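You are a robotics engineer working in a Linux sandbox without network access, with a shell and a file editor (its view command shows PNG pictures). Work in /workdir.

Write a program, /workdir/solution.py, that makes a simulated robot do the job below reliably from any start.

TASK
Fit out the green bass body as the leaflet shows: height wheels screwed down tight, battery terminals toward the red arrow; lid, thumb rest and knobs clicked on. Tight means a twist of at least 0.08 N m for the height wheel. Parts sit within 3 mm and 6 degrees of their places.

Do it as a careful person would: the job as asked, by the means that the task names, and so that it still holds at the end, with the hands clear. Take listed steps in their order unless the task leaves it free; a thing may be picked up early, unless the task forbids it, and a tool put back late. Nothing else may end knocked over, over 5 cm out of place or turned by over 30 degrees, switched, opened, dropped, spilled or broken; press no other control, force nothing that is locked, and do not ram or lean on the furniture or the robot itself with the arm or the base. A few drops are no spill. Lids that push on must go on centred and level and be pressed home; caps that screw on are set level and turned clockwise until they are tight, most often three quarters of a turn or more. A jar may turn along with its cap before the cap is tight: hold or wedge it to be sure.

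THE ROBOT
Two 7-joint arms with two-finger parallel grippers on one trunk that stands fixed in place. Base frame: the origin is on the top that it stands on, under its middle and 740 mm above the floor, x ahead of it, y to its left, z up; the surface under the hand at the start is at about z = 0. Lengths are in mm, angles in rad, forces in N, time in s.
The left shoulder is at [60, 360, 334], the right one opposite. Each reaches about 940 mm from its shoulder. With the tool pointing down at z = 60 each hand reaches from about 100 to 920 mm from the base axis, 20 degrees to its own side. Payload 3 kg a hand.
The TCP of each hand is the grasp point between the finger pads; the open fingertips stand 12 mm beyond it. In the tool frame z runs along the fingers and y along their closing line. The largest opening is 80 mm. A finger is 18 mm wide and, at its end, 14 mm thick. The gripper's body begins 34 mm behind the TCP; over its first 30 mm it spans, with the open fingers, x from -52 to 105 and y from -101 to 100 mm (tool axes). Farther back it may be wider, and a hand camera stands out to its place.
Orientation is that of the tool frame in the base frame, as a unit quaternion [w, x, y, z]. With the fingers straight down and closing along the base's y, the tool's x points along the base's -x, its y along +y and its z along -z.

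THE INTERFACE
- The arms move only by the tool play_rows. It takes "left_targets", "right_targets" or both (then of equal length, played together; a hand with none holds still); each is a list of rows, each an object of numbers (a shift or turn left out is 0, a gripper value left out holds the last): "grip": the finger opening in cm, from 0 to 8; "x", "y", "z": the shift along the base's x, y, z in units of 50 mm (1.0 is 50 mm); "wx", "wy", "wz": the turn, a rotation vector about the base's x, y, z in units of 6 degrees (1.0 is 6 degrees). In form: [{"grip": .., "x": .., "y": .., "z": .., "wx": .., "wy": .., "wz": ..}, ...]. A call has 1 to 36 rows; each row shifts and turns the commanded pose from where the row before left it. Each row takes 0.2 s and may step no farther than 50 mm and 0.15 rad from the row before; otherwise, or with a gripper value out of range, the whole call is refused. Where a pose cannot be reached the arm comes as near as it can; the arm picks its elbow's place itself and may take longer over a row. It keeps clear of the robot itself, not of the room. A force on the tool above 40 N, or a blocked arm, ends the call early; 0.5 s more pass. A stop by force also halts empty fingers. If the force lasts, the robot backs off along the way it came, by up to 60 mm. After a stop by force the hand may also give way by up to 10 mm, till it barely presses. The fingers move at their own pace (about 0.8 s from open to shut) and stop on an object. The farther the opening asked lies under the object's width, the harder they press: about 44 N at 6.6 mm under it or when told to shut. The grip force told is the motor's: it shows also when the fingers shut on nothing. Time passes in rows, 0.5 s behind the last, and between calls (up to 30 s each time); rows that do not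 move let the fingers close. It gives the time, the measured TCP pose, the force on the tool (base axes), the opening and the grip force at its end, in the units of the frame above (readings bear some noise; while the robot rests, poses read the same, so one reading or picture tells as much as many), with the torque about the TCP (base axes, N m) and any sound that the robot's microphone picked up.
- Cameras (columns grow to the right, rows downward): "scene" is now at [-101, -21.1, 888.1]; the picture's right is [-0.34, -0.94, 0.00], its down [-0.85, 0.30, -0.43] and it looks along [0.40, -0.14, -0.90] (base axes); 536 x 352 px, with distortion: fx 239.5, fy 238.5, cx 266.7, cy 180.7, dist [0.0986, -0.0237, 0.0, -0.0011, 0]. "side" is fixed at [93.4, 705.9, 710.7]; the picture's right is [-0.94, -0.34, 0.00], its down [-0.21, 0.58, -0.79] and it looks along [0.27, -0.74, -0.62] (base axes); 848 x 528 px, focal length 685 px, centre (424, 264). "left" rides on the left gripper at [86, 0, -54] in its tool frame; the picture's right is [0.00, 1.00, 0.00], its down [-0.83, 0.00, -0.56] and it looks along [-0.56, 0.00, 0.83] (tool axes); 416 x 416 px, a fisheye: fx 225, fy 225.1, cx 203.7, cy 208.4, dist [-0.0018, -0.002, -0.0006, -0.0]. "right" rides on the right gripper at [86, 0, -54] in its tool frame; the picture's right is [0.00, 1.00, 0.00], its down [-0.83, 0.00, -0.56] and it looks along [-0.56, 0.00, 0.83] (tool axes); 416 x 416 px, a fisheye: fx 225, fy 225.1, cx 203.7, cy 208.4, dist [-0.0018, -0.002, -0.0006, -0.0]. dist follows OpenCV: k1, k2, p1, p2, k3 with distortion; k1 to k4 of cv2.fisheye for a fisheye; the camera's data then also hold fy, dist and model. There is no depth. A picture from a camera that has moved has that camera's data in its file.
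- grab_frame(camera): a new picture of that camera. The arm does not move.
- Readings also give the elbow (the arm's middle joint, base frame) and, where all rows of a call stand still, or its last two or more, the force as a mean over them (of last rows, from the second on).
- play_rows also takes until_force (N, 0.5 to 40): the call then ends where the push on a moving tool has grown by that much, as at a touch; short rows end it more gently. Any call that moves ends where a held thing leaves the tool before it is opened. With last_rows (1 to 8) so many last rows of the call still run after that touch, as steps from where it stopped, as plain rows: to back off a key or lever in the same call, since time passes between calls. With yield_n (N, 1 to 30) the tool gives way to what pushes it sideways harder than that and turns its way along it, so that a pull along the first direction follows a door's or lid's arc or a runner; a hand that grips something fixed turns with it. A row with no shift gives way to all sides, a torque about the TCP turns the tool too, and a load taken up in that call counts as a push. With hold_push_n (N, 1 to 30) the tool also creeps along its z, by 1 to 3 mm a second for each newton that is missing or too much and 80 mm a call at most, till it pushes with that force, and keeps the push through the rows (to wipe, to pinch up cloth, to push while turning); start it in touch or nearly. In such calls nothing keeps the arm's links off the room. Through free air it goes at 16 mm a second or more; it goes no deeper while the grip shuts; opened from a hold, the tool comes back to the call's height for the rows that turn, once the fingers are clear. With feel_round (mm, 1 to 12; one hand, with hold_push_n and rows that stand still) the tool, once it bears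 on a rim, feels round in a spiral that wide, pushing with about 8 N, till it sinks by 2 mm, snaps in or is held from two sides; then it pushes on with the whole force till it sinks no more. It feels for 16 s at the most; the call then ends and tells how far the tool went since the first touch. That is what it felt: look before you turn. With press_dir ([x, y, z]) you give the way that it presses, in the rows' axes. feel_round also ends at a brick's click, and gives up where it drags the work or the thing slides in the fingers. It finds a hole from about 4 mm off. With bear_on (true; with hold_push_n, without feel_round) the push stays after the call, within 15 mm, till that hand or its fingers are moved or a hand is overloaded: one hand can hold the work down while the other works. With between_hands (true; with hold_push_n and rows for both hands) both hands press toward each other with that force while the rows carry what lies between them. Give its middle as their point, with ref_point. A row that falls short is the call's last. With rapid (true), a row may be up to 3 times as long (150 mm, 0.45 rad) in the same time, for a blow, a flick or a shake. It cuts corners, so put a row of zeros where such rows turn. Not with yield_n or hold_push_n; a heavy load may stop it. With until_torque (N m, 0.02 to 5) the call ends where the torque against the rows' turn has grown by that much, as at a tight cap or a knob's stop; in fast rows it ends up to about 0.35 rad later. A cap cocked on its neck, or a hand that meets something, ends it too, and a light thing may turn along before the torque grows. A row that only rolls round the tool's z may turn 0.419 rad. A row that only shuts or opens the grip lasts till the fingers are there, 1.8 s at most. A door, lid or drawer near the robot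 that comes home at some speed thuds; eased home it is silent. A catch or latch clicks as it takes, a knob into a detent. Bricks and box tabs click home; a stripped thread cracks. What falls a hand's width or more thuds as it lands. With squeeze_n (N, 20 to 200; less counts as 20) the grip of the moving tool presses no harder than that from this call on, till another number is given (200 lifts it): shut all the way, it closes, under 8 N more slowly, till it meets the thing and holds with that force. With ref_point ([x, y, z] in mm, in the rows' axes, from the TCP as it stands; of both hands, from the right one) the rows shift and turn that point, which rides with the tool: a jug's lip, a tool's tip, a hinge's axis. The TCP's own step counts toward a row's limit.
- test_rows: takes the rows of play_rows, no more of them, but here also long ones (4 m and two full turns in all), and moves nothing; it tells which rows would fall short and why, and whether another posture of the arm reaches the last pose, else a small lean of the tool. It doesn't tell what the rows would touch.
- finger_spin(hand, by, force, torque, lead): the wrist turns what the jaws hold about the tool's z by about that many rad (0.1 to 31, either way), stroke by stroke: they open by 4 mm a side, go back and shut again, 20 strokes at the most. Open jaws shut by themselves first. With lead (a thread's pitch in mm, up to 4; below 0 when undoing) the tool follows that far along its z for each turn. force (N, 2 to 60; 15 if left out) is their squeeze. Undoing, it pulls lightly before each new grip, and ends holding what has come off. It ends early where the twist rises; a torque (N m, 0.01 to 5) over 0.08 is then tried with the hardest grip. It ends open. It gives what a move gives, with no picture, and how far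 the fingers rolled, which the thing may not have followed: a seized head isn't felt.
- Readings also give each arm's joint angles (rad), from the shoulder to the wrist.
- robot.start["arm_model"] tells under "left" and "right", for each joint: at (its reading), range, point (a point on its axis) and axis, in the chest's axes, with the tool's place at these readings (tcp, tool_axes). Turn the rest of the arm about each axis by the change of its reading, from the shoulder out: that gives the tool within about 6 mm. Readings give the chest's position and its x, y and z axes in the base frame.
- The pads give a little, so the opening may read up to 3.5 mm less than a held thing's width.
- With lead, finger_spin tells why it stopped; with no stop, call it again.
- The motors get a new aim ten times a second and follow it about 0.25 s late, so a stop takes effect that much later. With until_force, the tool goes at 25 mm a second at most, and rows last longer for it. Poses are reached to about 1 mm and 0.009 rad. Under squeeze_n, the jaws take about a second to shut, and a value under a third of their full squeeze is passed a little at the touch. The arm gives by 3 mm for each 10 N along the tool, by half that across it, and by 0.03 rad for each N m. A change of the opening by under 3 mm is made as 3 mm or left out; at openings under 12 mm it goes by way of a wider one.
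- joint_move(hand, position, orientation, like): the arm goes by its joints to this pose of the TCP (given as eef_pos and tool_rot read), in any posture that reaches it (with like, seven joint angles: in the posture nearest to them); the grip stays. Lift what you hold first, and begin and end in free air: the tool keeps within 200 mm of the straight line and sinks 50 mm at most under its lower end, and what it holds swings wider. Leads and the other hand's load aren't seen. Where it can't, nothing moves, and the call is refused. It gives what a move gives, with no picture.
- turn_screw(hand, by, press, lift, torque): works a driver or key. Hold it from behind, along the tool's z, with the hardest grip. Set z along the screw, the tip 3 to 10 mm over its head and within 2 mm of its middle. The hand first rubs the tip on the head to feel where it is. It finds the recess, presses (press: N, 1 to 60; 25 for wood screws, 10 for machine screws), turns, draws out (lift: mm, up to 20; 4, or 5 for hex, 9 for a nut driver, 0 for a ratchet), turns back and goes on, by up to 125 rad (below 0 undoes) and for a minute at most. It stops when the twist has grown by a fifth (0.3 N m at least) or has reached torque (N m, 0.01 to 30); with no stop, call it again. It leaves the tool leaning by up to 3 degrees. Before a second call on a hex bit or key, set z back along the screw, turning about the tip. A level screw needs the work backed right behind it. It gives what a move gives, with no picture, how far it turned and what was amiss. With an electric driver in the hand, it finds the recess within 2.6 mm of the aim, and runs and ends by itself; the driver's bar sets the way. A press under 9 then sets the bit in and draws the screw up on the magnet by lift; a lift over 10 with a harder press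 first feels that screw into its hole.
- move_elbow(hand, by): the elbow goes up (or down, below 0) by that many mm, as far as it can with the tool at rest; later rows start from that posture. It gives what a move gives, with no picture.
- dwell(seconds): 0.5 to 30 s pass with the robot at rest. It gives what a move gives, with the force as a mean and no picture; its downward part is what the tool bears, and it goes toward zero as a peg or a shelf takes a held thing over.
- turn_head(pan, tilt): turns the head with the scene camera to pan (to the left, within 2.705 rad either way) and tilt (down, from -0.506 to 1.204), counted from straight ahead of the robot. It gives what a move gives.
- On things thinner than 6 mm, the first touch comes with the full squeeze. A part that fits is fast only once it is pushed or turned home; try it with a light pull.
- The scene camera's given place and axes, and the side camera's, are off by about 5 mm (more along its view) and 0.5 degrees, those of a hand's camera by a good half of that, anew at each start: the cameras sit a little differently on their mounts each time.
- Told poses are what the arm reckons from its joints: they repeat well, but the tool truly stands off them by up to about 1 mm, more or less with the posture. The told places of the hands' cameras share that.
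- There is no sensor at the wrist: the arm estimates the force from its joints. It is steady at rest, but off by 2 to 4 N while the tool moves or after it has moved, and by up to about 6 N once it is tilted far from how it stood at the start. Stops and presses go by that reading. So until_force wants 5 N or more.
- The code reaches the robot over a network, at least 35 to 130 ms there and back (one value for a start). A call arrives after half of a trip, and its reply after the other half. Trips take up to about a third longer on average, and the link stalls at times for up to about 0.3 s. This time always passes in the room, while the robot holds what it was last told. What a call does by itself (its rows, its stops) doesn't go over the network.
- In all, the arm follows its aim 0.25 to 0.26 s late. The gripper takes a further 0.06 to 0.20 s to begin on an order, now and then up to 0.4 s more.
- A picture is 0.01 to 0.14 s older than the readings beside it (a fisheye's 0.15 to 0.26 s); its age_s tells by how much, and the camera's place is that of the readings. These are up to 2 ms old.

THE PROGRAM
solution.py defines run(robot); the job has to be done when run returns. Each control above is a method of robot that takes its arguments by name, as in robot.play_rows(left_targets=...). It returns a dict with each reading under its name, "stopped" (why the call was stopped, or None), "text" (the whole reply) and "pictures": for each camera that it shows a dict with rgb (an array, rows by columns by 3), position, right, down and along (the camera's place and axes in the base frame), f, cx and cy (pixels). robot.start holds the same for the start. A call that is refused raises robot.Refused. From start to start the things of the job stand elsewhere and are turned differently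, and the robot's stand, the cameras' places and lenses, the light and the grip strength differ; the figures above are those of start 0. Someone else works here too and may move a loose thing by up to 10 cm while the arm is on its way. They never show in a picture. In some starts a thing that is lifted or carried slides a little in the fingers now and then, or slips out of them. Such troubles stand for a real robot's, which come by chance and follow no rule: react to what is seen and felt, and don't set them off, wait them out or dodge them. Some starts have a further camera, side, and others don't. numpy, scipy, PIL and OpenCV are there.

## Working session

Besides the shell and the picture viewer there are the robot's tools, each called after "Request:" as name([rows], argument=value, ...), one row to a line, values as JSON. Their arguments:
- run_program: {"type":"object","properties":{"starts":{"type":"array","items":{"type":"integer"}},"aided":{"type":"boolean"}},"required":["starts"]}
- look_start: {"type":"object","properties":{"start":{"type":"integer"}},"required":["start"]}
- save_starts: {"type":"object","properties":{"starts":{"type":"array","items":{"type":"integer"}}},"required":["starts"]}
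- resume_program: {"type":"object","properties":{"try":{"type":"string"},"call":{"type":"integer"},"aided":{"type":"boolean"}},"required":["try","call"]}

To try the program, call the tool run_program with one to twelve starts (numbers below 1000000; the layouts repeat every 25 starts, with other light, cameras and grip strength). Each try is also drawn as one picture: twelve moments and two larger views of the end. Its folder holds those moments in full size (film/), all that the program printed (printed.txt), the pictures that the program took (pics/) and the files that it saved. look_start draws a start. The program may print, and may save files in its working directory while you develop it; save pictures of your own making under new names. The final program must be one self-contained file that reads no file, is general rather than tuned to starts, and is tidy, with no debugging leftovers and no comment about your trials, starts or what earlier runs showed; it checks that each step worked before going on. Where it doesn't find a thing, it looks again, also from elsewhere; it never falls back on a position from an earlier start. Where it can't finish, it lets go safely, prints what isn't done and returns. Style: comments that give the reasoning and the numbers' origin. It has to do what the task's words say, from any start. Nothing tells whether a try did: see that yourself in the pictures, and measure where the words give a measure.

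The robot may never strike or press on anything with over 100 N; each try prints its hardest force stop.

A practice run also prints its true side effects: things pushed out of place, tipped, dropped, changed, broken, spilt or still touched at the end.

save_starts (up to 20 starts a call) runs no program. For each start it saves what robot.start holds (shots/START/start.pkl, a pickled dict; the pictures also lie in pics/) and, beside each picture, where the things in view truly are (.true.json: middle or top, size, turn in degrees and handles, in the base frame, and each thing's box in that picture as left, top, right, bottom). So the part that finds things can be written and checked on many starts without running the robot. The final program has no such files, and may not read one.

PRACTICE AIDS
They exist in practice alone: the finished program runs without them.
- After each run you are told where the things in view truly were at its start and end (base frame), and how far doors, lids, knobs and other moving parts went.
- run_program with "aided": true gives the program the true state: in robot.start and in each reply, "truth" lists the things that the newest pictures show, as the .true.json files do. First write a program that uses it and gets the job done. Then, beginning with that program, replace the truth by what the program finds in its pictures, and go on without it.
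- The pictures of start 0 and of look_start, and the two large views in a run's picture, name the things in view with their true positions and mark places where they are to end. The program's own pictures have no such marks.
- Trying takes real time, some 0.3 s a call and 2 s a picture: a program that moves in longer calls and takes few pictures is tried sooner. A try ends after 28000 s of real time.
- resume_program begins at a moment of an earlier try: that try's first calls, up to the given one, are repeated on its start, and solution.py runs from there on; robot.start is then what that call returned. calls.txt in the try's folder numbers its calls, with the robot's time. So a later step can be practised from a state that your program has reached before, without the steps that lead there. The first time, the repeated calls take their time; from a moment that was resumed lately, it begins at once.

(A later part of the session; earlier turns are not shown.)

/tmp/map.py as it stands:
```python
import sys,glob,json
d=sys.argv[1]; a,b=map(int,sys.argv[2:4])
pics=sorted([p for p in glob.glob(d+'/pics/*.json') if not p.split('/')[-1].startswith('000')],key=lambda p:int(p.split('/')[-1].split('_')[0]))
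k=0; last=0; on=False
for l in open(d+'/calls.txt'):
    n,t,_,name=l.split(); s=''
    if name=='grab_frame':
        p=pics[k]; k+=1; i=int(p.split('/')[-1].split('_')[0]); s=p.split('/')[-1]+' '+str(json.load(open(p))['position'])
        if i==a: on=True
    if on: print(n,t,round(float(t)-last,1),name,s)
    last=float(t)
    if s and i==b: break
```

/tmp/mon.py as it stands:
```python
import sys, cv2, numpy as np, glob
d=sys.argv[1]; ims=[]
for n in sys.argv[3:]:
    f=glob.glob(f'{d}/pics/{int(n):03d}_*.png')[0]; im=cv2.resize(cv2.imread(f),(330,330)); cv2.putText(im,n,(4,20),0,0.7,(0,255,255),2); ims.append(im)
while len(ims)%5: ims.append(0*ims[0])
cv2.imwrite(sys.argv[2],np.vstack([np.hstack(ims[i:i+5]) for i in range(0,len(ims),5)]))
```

Request:
run_program(starts=[19,105,130,44], aided=true)

```text
start 19: the program ran to its end; ended at 312 s after 200 calls; force stops 0; side effects: none; picture: runs/031_start19/film.png
truly, at the start (base frame, mm): pickup pad middle [191.0, -270.0, 6.0], turned 21.0 degrees; soapbar pickup middle [605.0, -400.0, 10.0], turned -99.0 degrees; pickup pad middle [370.0, -290.0, 6.0], turned -95.0 degrees; soapbar pickup middle [370.0, -354.0, 10.0], turned 86.0 degrees; bridge bar middle [388.0, 382.0, 6.0], turned -121.0 degrees; saddle middle [340.0, 577.0, 8.0], turned -154.0 degrees; saddle middle [556.0, 565.0, 8.0], turned -155.0 degrees; saddle middle [535.0, 425.0, 8.0], turned 38.0 degrees; saddle middle [507.0, 364.0, 8.0], turned -79.0 degrees; tailpiece middle [637.0, 363.0, 7.0], turned -158.0 degrees; nine-volt battery middle [114.0, -236.0, 9.0], turned -11.0 degrees; height wheel middle [136.0, 209.0, 4.0], turned 63.0 degrees; height wheel middle [487.0, 526.0, 4.0], turned -40.0 degrees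; battery lid middle [262.0, -386.0, 7.0], turned -21.0 degrees; wooden thumb rest middle [363.0, 507.0, 8.0], turned -172.0 degrees; black knurled knob middle [125.0, 254.0, 9.0], turned -153.0 degrees
truly, at the end (base frame, mm): pickup pad middle [374.0, 25.0, 32.0], turned 90.0 degrees; soapbar pickup middle [605.0, -400.0, 10.0], turned -99.0 degrees; pickup pad middle [375.0, 126.0, 32.0], turned -90.0 degrees; soapbar pickup middle [370.0, -354.0, 10.0], turned 86.0 degrees; bridge bar middle [388.0, 382.0, 6.0], turned -121.0 degrees; saddle middle [340.0, 577.0, 8.0], turned -154.0 degrees; saddle middle [556.0, 565.0, 8.0], turned -155.0 degrees; saddle middle [535.0, 425.0, 8.0], turned 38.0 degrees; saddle middle [507.0, 364.0, 8.0], turned -79.0 degrees; tailpiece middle [637.0, 363.0, 7.0], turned -158.0 degrees; nine-volt battery middle [114.0, -236.0, 9.0], turned -11.0 degrees; height wheel middle [136.0, 209.0, 4.0], turned 63.0 degrees; height wheel middle [487.0, 526.0, 4.0], turned -40.0 degrees; battery lid middle [262.0, -386.0, 7.0], turned -21.0 degrees; wooden thumb rest middle [363.0, 507.0, 8.0], turned -172.0 degrees; black knurled knob middle [125.0, 254.0, 9.0], turned -153.0 degrees
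done 19 troubles 0 sim 311.5 real 514 []

start 105: the program ran to its end; ended at 308 s after 202 calls; force stops 0; side effects: none; picture: runs/031_start105/film.png
truly, at the start (base frame, mm): pickup pad middle [146.0, -248.0, 6.0], turned 31.0 degrees; soapbar pickup middle [650.0, -377.0, 10.0], turned 157.0 degrees; pickup pad middle [346.0, -261.0, 6.0], turned -127.0 degrees; soapbar pickup middle [434.0, -401.0, 10.0], turned -104.0 degrees; bridge bar middle [347.0, 512.0, 6.0], turned -166.0 degrees; saddle middle [496.0, 500.0, 8.0], turned 77.0 degrees; saddle middle [197.0, 492.0, 8.0], turned 155.0 degrees; saddle middle [230.0, 513.0, 8.0], turned -80.0 degrees; saddle middle [540.0, 531.0, 8.0], turned -18.0 degrees; tailpiece middle [506.0, 392.0, 7.0], turned -70.0 degrees; nine-volt battery middle [564.0, -213.0, 9.0], turned 134.0 degrees; height wheel middle [544.0, 483.0, 4.0], turned 142.0 degrees; height wheel middle [293.0, 399.0, 4.0], turned -99.0 degrees; battery lid middle [317.0, -418.0, 7.0], turned -1.0 degrees; wooden thumb rest middle [686.0, 432.0, 8.0], turned -93.0 degrees; black knurled knob middle [617.0, 378.0, 9.0], turned -108.0 degrees
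truly, at the end (base frame, mm): pickup pad middle [375.0, 25.0, 32.0], turned 90.0 degrees; soapbar pickup middle [650.0, -377.0, 10.0], turned 157.0 degrees; pickup pad middle [375.0, 127.0, 32.0], turned -90.0 degrees; soapbar pickup middle [434.0, -401.0, 10.0], turned -104.0 degrees; bridge bar middle [347.0, 512.0, 6.0], turned -166.0 degrees; saddle middle [496.0, 500.0, 8.0], turned 77.0 degrees; saddle middle [197.0, 492.0, 8.0], turned 155.0 degrees; saddle middle [230.0, 513.0, 8.0], turned -80.0 degrees; saddle middle [540.0, 531.0, 8.0], turned -18.0 degrees; tailpiece middle [506.0, 392.0, 7.0], turned -70.0 degrees; nine-volt battery middle [564.0, -213.0, 9.0], turned 134.0 degrees; height wheel middle [544.0, 483.0, 4.0], turned 142.0 degrees; height wheel middle [293.0, 399.0, 4.0], turned -99.0 degrees; battery lid middle [317.0, -418.0, 7.0], turned -1.0 degrees; wooden thumb rest middle [686.0, 432.0, 8.0], turned -93.0 degrees; black knurled knob middle [617.0, 378.0, 9.0], turned -108.0 degrees
done 19 troubles 0 sim 308.4 real 510 []

start 130: the program ran to its end; ended at 349 s after 229 calls; force stops 0; side effects: none; picture: runs/031_start130/film.png
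truly, at the start (base frame, mm): pickup pad middle [146.0, -248.0, 6.0], turned 31.0 degrees; soapbar pickup middle [650.0, -377.0, 10.0], turned 157.0 degrees; pickup pad middle [346.0, -261.0, 6.0], turned -127.0 degrees; soapbar pickup middle [434.0, -401.0, 10.0], turned -104.0 degrees; bridge bar middle [347.0, 512.0, 6.0], turned -166.0 degrees; saddle middle [496.0, 500.0, 8.0], turned 77.0 degrees; saddle middle [197.0, 492.0, 8.0], turned 155.0 degrees; saddle middle [230.0, 513.0, 8.0], turned -80.0 degrees; saddle middle [540.0, 531.0, 8.0], turned -18.0 degrees; tailpiece middle [506.0, 392.0, 7.0], turned -70.0 degrees; nine-volt battery middle [564.0, -213.0, 9.0], turned 134.0 degrees; height wheel middle [544.0, 483.0, 4.0], turned 142.0 degrees; height wheel middle [293.0, 399.0, 4.0], turned -99.0 degrees; battery lid middle [317.0, -418.0, 7.0], turned -1.0 degrees; wooden thumb rest middle [686.0, 432.0, 8.0], turned -93.0 degrees; black knurled knob middle [617.0, 378.0, 9.0], turned -108.0 degrees
truly, at the end (base frame, mm): pickup pad middle [375.0, 25.0, 32.0], turned -89.0 degrees; soapbar pickup middle [650.0, -377.0, 10.0], turned 157.0 degrees; pickup pad middle [375.0, 127.0, 32.0], turned -90.0 degrees; soapbar pickup middle [434.0, -401.0, 10.0], turned -104.0 degrees; bridge bar middle [347.0, 512.0, 6.0], turned -166.0 degrees; saddle middle [496.0, 500.0, 8.0], turned 77.0 degrees; saddle middle [197.0, 492.0, 8.0], turned 155.0 degrees; saddle middle [230.0, 513.0, 8.0], turned -80.0 degrees; saddle middle [540.0, 531.0, 8.0], turned -18.0 degrees; tailpiece middle [506.0, 392.0, 7.0], turned -70.0 degrees; nine-volt battery middle [564.0, -213.0, 9.0], turned 134.0 degrees; height wheel middle [544.0, 483.0, 4.0], turned 142.0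 degrees; height wheel middle [293.0, 399.0, 4.0], turned -99.0 degrees; battery lid middle [317.0, -418.0, 7.0], turned -1.0 degrees; wooden thumb rest middle [686.0, 432.0, 8.0], turned -93.0 degrees; black knurled knob middle [617.0, 378.0, 9.0], turned -108.0 degrees
done 19 troubles 1 sim 349.4 real 550 ['pad: the right arm was stopped: stopped (right hand): the arm was bloc']

start 44: the program ran to its end; ended at 304 s after 206 calls; force stops 0; side effects: none; picture: runs/031_start44/film.png
truly, at the start (base frame, mm): pickup pad middle [191.0, -270.0, 6.0], turned 21.0 degrees; soapbar pickup middle [606.0, -400.0, 10.0], turned -99.0 degrees; pickup pad middle [370.0, -290.0, 6.0], turned -95.0 degrees; soapbar pickup middle [370.0, -354.0, 10.0], turned 86.0 degrees; bridge bar middle [387.0, 382.0, 6.0], turned -121.0 degrees; saddle middle [340.0, 577.0, 8.0], turned -154.0 degrees; saddle middle [556.0, 566.0, 8.0], turned -155.0 degrees; saddle middle [535.0, 425.0, 8.0], turned 38.0 degrees; saddle middle [507.0, 364.0, 8.0], turned -79.0 degrees; tailpiece middle [637.0, 363.0, 7.0], turned -158.0 degrees; nine-volt battery middle [114.0, -236.0, 9.0], turned -11.0 degrees; height wheel middle [136.0, 209.0, 4.0], turned 63.0 degrees; height wheel middle [487.0, 526.0, 4.0], turned -40.0 degrees; battery lid middle [262.0, -386.0, 7.0], turned -21.0 degrees; wooden thumb rest middle [363.0, 507.0, 8.0], turned -172.0 degrees; black knurled knob middle [125.0, 254.0, 9.0], turned -153.0 degrees
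truly, at the end (base frame, mm): pickup pad middle [375.0, 25.0, 32.0], turned 90.0 degrees; soapbar pickup middle [606.0, -400.0, 10.0], turned -99.0 degrees; pickup pad middle [375.0, 127.0, 32.0], turned -89.0 degrees; soapbar pickup middle [370.0, -354.0, 10.0], turned 86.0 degrees; bridge bar middle [387.0, 382.0, 6.0], turned -121.0 degrees; saddle middle [340.0, 577.0, 8.0], turned -154.0 degrees; saddle middle [556.0, 566.0, 8.0], turned -155.0 degrees; saddle middle [535.0, 425.0, 8.0], turned 38.0 degrees; saddle middle [507.0, 364.0, 8.0], turned -79.0 degrees; tailpiece middle [637.0, 363.0, 7.0], turned -158.0 degrees; nine-volt battery middle [114.0, -236.0, 9.0], turned -11.0 degrees; height wheel middle [136.0, 209.0, 4.0], turned 63.0 degrees; height wheel middle [487.0, 526.0, 4.0], turned -40.0 degrees; battery lid middle [262.0, -386.0, 7.0], turned -21.0 degrees; wooden thumb rest middle [363.0, 507.0, 8.0], turned -172.0 degrees; black knurled knob middle [125.0, 254.0, 9.0], turned -153.0 degrees
done 19 troubles 0 sim 304.4 real 512 []
```

```bash
cd /workdir; cp /tmp/final_028.py solution.py; cd runs; for r in 031_start*; do echo $r; grep "plan \|dragged\|STOP\|!!" $r/notes.txt | cut -c1-130| sed 's/  */ /g; s/t=[0-9]* s[0-9]*//; s/stopped (.*passed//'; for n in $(grep dragged $r/notes.txt | sed 's/^\[\([0-9]*\) .*/\1/'); do awk -v n=$n '$1==n-4' $r/spy.txt | sed 's/.*-> //; s/ w .*stopped/ stopped/; s/ w .*//' | cut -c1-170; done; done
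```

```text
031_start105
[92 ] plan pad [ 345. -262.] right plain cost 1.2 yaw -37 lean -0 open 46
[122 ] plan pad [ 145. -249.] right drag [39. 39. 0.] cost 4.0 yaw 30 lean -50 open 0
[135 ] dragged [38.9 38.88 0. ] [6.56 7.3 0.01]
[138 ] plan pad [ 152. -242.] right drag [39. 39. 0.] cost 3.8 yaw -0 lean -50 open 0
[150 ] dragged [38.9 38.88 0. ] [12.53 15.7 0. ]
[155 ] plan pad [ 164. -226.] right awkward cost 6.7 yaw 120 lean -12 open 46
[177 ] plan pad [ 374. -225.] right plain cost 0.2 yaw 91 lean -0 open 46
pos [188.8, -207.7, 22.3] F [-0.3, -2.6, 4.6]
pos [194.7, -203.1, 22.4] F [0.2, -0.5, 1.6]
031_start130
[95 ] plan pad [ 345. -262.] right plain cost 1.2 yaw -36 lean 0 open 46
[122 ] plan pad [ 145. -250.] right drag [47. 28. 0.] cost 4.0 yaw 30 lean -50 open 0
[136 ] dragged [47.4 27.89 0. ] [9.84 5.99 0. ]
[141 ] plan pad [ 155. -243.] right drag [47. 28. 0.] cost 4.0 yaw 45 lean -50 open 0
[154 ] dragged [47.4 27.89 0. ] [13.73 6.08 0. ]
[160 ] plan pad [ 169. -237.] right drag [55. 0. 0.] cost 4.3 yaw 45 lean -50 open 0
[173 ] dragged [55. 0.45 0. ] [20.99 -3.85 0. ]
[178 ] plan pad [ 190. -240.] right awkward cost 6.6 yaw 122 lean -38 open 46
[190 ] STOP joint_move stops so far: 1 | stopped (right hand): the arm was blocked (arm near the robot's body); the comma
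[190 ] !! pad: the right arm was stopped: stopped (right hand): the arm was blocked (arm near the robot's body); the comm
[201 ] plan pad [ 377. -224.] right plain cost 0.5 yaw -65 lean 0 open 46
pos [196.0, -217.5, 22.3] F [2.6, 0.8, 1.1]
pos [204.6, -211.8, 21.8] F [2.6, 0.4, 3.3]
pos [226.1, -232.1, 22.1] F [1.7, 0.5, 1.1]
031_start19
[87 ] plan pad [ 370. -291.] right plain cost 1.2 yaw -5 lean -0 open 46
[117 ] plan pad [ 191. -271.] right drag [53. 14. 0.] cost 4.0 yaw 30 lean -50 open 0
[130 ] dragged [53.11 14.29 0. ] [13.73 2.74 0.01]
[136 ] plan pad [ 205. -268.] right drag [55. 0. 0.] cost 4.3 yaw 30 lean -50 open 0
[149 ] dragged [55. 0.06 0. ] [10.95 -1.54 0.01]
[151 ] plan pad [ 216. -270.] right awkward cost 6.1 yaw 112 lean -38 open 46
[171 ] plan pad [ 375. -225.] right plain cost 0.9 yaw 52 lean -0 open 46
pos [247.0, -254.0, 22.3] F [1.4, -1.1, 1.2]
pos [263.2, -265.2, 22.9] F [2.0, -1.7, 0.7]
031_start44
[93 ] plan pad [ 369. -291.] right plain cost 1.2 yaw -4 lean -0 open 46
[123 ] plan pad [ 190. -271.] right drag [53. 14. 0.] cost 4.0 yaw 30 lean -50 open 0
[136 ] dragged [53.09 14.36 0. ] [4.19 0.32 0.01]
[139 ] plan pad [ 195. -270.] right drag [53. 14. 0.] cost 3.8 yaw 0 lean -50 open 0
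[151 ] dragged [53.09 14.36 0. ] [14.73 3.64 0.01]
[156 ] plan pad [ 209. -267.] right awkward cost 6.8 yaw 112 lean -38 open 46
[177 ] plan pad [ 375. -225.] right plain cost 0.9 yaw 52 lean -0 open 46
pos [247.0, -254.0, 22.6] F [-2.0, -1.3, 3.0]
pos [252.3, -255.8, 22.4] F [-2.5, -1.1, 2.9]
```

```bash
cd /workdir/runs; awk '$1>=185 && $1<=197' 031_start130/spy.txt | sed "s/'orientation[^]]*\]//; s/right joints allow.*of: [^|]*//" | cut -c1-330; grep -h "blocked" 0{19,2[0-6]}_*/notes.txt | cut -c1-170 | head; sed -n '/^thumb/p' 028_start12/printed.txt; python3 /tmp/map.py 028_start12 0 0 >/dev/null; ls 028_start12/pics/*.png | sed 's/.*\///; s/.png//' | sort -n | tr '\n' ' ' | sed 's/_left/l/g; s/_right/r/g'
```

```text
185 t=289.4 play_rows {'right_targets': '1 rows {"x": -0.006, "y": -0.01, "z": 0.002, "wx": 0.002, "wy": 0.001, "wz": -0.009, "grip": 4.6}'} -> pos [155.7, -184.8, 64.4] F [1.6, 0.1, -0.1] w 50.5 g 0.1 
186 t=293.2 play_rows {'right_targets': '16 rows {"x": 0.022, "y": -0.034, "z": -0.066}', 'until_force': 10} -> pos [170.2, -208.1, 19.3] F [2.7, 0.4, 0.9] w 46.5 g 0.0 
187 t=295.1 play_rows {'right_targets': '1 rows {}', 'squeeze_n': 20} -> pos [170.0, -209.1, 19.4] F [2.3, -0.8, 2.1] w 27.2 g 17.4 
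188 t=296.5 play_rows {'right_targets': '4 rows {"z": 0.224}'} -> pos [170.1, -208.8, 63.4] F [1.3, -0.4, -0.2] w 27.0 g 16.8 
189 t=298.2 joint_move {'hand': 'right', 'position': [244.66, -190.72, 65.47], , 'like': [1.33, 0.01, -0.35, 2.99, -1.39, 0.67, -0.14]} -> pos [245.2, -190.8, 65.3] F [0.0, -1.3, 0.1] w 27.0 g 17.3 dq 0.28 
190 t=299.4 joint_move {'hand': 'right', 'position': [301.27, -195.86, 65.76], , 'like': [0.9, 0.04, -0.17, 2.94, -1.97, 0.59, -0.15]} -> pos [251.9, -190.0, 65.3] F [1.4, -0.9, 0.3] w 27.0 g 16.6 dq 0.68 stops so far: 1 | stopped (right hand): the arm was blocked (arm near the robot's body); the commanded pose is now the measur
191 t=300.2 play_rows {'right_targets': '1 rows {"z": 0.002}'} -> pos [251.9, -189.9, 65.3] F [1.4, -0.8, 0.4] w 27.0 g 16.8 | stops so far: 1
192 t=302.6 joint_move {'hand': 'right', 'position': [301.5, -139.17, 125.1], , 'like': [1.16, -0.12, -0.31, 2.83, -0.73, 0.69, 0.11]} -> pos [301.4, -138.9, 125.0] F [1.0, -0.9, -0.4] w 27.0 g 17.1 dq 0.03 stops so far: 1
193 t=304.4 joint_move {'hand': 'right', 'position': [359.2, -93.21, 220.44], , 'like': [0.73, -0.27, 0.0, 2.69, 0.0, 0.72, 0.37]} -> pos [358.9, -93.5, 220.6] F [-0.3, 0.1, -0.2] w 27.0 g 16.7 dq 0.02 stops so far: 1
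194 t=305.9 joint_move {'hand': 'right', 'position': [385.67, -177.3, 136.2], , 'like': [0.4, -0.03, 0.01, 2.67, 0.49, 0.75, 0.36]} -> pos [385.3, -177.5, 136.0] F [-0.3, 0.0, 2.4] w 27.0 g 17.0 dq 0.05 stops so far: 1
195 t=307.4 joint_move {'hand': 'right', 'position': [392.13, -256.67, 63.63], , 'like': [0.09, 0.22, 0.01, 2.65, 0.96, 0.79, 0.37]} -> pos [392.1, -256.9, 63.4] F [-0.4, 0.8, 4.0] w 27.0 g 17.0 dq 0.04 stops so far: 1
196 t=309.8 play_rows {'right_targets': '9 rows {"z": -0.074}', 'until_force': 8} -> pos [392.6, -256.8, 30.7] F [0.1, 0.1, 3.8] w 27.0 g 16.6 | stops so far: 1
197 t=312.2 play_rows {'right_targets': '9 rows {"z": -0.028}', 'until_force': 6} -> pos [392.0, -256.8, 19.5] F [-0.8, -1.3, 3.2] w 27.0 g 17.5 | stops so far: 1 | stopped in row 9 (right hand): the force on the tool changed by as much as was asked; the commanded pose now lies on the row's line, as far along as the tool got
[564 t=808 s91] STOP play_rows right joints allow a turn about the tool's z of: [6.283, -3.491] | the right forearm leant on something, up to 30 N | stops so far: 2, the 
[564 t=808 s91] !! height wheel: the right arm was stopped: stopped in row 3 (right hand): the arm was blocked; the commanded pose is now the measured one
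[1062 t=1531 s156] STOP joint_move stops so far: 1 | stopped (left hand): the arm was blocked (arm near the robot's body); the commanded pose is now the measured one
[1062 t=1531 s156] !! black knob: the left arm was stopped: stopped (left hand): the arm was blocked (arm near the robot's body); the commanded pose is now the measured o
thumb rest: it would not go home
000l 000r 000_scene 000_side 003_scene 009_scene 014l 018l 021l 025l 029l 032l 036l 039l 043l 049l 057l 068r 073r 077r 081r 085r 090r 095r 099r 102r 108r 118r 125r 130r 139r 147r 153r 171r 175r 185r 193r 198r 202r 207r 213r 217r 220r 225r 230r 234r 240r 249r 255r 259r 264r 270r 279r 286l 290l 294l 301l 334r 338r 342r 347r 381l 385l 389l 396l 405l 411l 415l 419l 425l 433l 443r 447r 451r 457r 465r 476l 480l 484l 494l 501l 507l 525l 529l 533l 539l 546l 552l 556l 560l 566l 584l 601l 625l 629l 632l 635l 643r 647r 651r 657r 680l 684l 688l 693l 700l 709r 713r 722r 729r 738r 742r 746r 755r 758r 761r 765r 771l 777r 780r 783r 789r 804r 808r 811r 819l 823l 827l 833l 850l 854l 858l 863l 880l 897l 901l 905l 911l 931r 935r 939r 946r 949r 952r 957r 961r 965r 971r 989r 993r 998r 1004r 
```

```bash
cd /workdir/runs; python3 /tmp/mon.py 028_start12 /tmp/m.png 552 560 566 584 601 625 629 643 651 657; python3 /tmp/map.py 028_start12 566 625 | awk '{printf "%s:%s:%s ", $1,$3,substr($4,1,4)}'
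```

```text
514:0.1:grab 515:2.4:play 516:2.8:play 517:8.3:play 518:1.0:play 519:0.8:play 520:0.7:play 521:0.8:play 522:0.8:play 523:0.8:play 524:0.8:play 525:0.7:play 526:0.8:play 527:0.8:play 528:0.8:play 529:1.4:play 530:3.4:play 531:1.2:dwel 532:0.1:grab 533:2.4:play 534:3.2:play 535:0.8:play 536:0.8:play 537:0.7:play 538:0.8:play 539:0.8:play 540:0.8:play 541:0.8:play 542:0.7:play 543:0.8:play 544:0.8:play 545:1.4:play 546:3.4:play 547:1.1:dwel 548:0.1:grab 549:2.5:play 550:3.1:play 551:0.8:play 552:0.8:play 553:0.8:play 554:0.8:play 555:0.7:play 556:0.8:play 557:0.8:play 558:0.8:play 559:0.8:play 560:0.7:play 561:1.4:play 562:3.4:play 563:2.2:join 564:1.4:join 565:2.4:play 566:2.3:play 567:1.0:play 568:1.2:play 569:1.2:play 570:1.8:join 571:1.2:dwel 572:0.1:grab 
```

View /tmp/m.png

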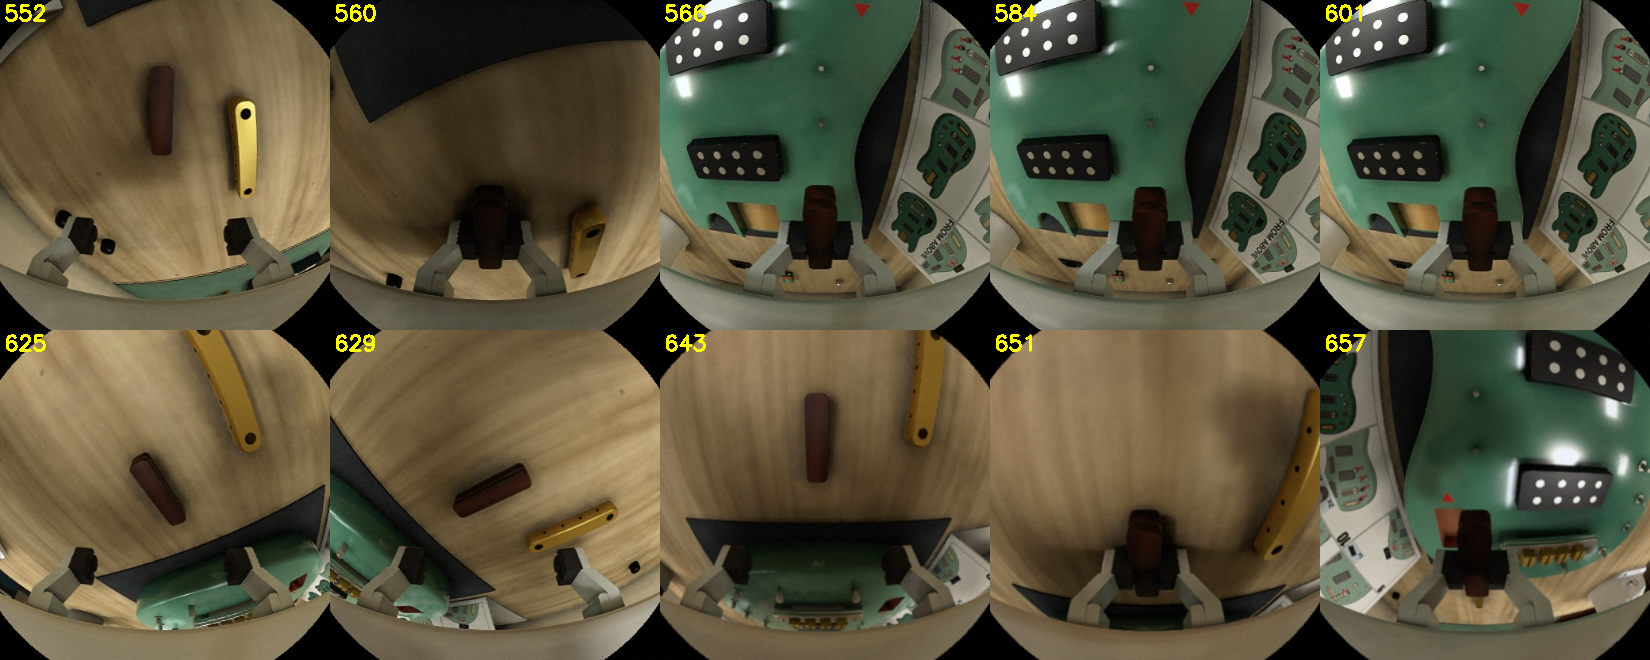

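```bash
cd /workdir/dev; ls; ls src; cat final.py; cat build.sh; diff <(cat /tmp/final_028.py) /workdir/solution.py && echo same
```

```text
__pycache__
bodyfit.npy
bodyfit.py
build.sh
data.py
devtail.py
doc.txt
edge.py
final.py
final_028.py
geo.py
harness.py
kin.py
mot.py
offline.py
phys.py
rough.py
rs.py
showfit.py
showsurvey.py
sol.py
src
sumry.sh
00_head.py
10_base.py
15_parts.py
20_room.py
30_fit.py
35_find.py
40_move.py
45_holds.py
50_survey.py
60_job.py
"""Builds /workdir/solution.py from src/, without the development notes."""
import glob, re, ast
s = open('/workdir/dev/doc.txt').read() + ''.join(open(f).read() for f in sorted(glob.glob('/workdir/dev/src/*.py')))
s = ''.join(l for l in s.splitlines(True) if not re.match(r'\s*(if slide: )?note\(|\s*trace\.append\(', l))
for a, b in (('arms, hand, trace = self.arms, self.hand, []', 'arms, hand = self.arms, self.hand'),
             ('def click_on(self, tool, snaps)', 'def click_on(self, snaps)'), ('self.click_on(tool, snaps)', 'self.click_on(snaps)'),
             ('''    def force(self, hand):
        return np.array(self.state.get(hand + "_mean force", self.state[hand + "_wrist_force"]))

''', ''),
             ('found, share = fit_body(', 'found, _ = fit_body('), ('pose, share = fit_part([shot], BRIDGE', 'pose, _ = fit_part([shot], BRIDGE')):
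    assert s.count(a) == 1, a
    s = s.replace(a, b)
ast.parse(s)
open('/workdir/solution.py', 'w').write(s)
#!/bin/bash
# sol.py: the program with dev hooks; "./build.sh run [extra.py]" also makes it the solution
cd /workdir/dev; cat src/*.py devtail.py > sol.py
if [ "$1" = run ]; then cat sol.py $2 > ../solution.py; fi
same
```

```bash
cd /workdir/dev; python3 final.py; python3 /tmp/unused.py ../solution.py; diff /tmp/final_028.py ../solution.py; wc ../solution.py; ls /workdir/runs | tail -8
```

```text
unused global run
1220a1221,1224
>     def headroom(self, shell, outline):
>         """For rows of a hand's spheres: how far they are from all the space that parts may take up."""
>         return (np.minimum(shell[..., 2] - TRAVEL + 8, self.room.fittings_gap(shell)) - outline[:, 3]).min(1)
> 
1226,1227c1230,1234
<         low = np.minimum(shell[..., 2] - TRAVEL + 8, self.room.fittings_gap(shell))
<         low = (low - outline[:, 3]).min(1)
---
>         low = self.headroom(shell, outline)
>         gaps = [(room, 20), (own, 22), (low, 8)]
>         if low.min() < 8:
>             # Where an end lies down among the parts, each of them counts as well.
>             gaps.append(((self.room.things_gap(shell) - outline[:, 3]).min(1), 8))
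1230c1237
<         for gap, wanted in ((room, 20), (own, 22), (low, 8)):
---
>         for gap, wanted in gaps:
1262,1264c1269,1271
<         found = np.array(found)
<         room, own, _ = self.gaps(hand, found, self.outline(hand))
<         return found[(room > 8) & (own > 8)]
---
>         found, outline = np.array(found), self.outline(hand)
>         room, own, shell = self.gaps(hand, found, outline)
>         return found[np.minimum.reduce([room, own, self.headroom(shell, outline)]) > 8]
2121c2128,2129
<         arms.shift(hand, plan.drag, step=4, pressing=True)
---
>         # Friction stays well under twice that; more means that the part has jammed, as foam can.
>         arms.shift(hand, plan.drag, step=2, until_force=22)
  2468  17038 128550 ../solution.py
030_start105
030_start130
030_start131
030_start19
031_start105
031_start130
031_start19
031_start44
```

```bash
cd /workdir/runs; ls | sed 's/.*_start//' | sort -n | uniq | tr '\n' ' '; cp /workdir/solution.py /tmp/final_032.py; cp /workdir/solution.py /workdir/dev/final_032.py
```

```text
1 8 12 13 14 15 16 17 18 19 20 21 22 23 25 26 27 28 29 30 31 32 33 34 35 36 44 50 54 55 56 57 61 75 76 77 78 79 80 81 82 83 84 85 86 100 101 102 103 104 105 106 107 108 109 125 126 127 128 129 130 131 132 133 134 135 136 158 161 175 176 179 182 185 186 203 210 
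```

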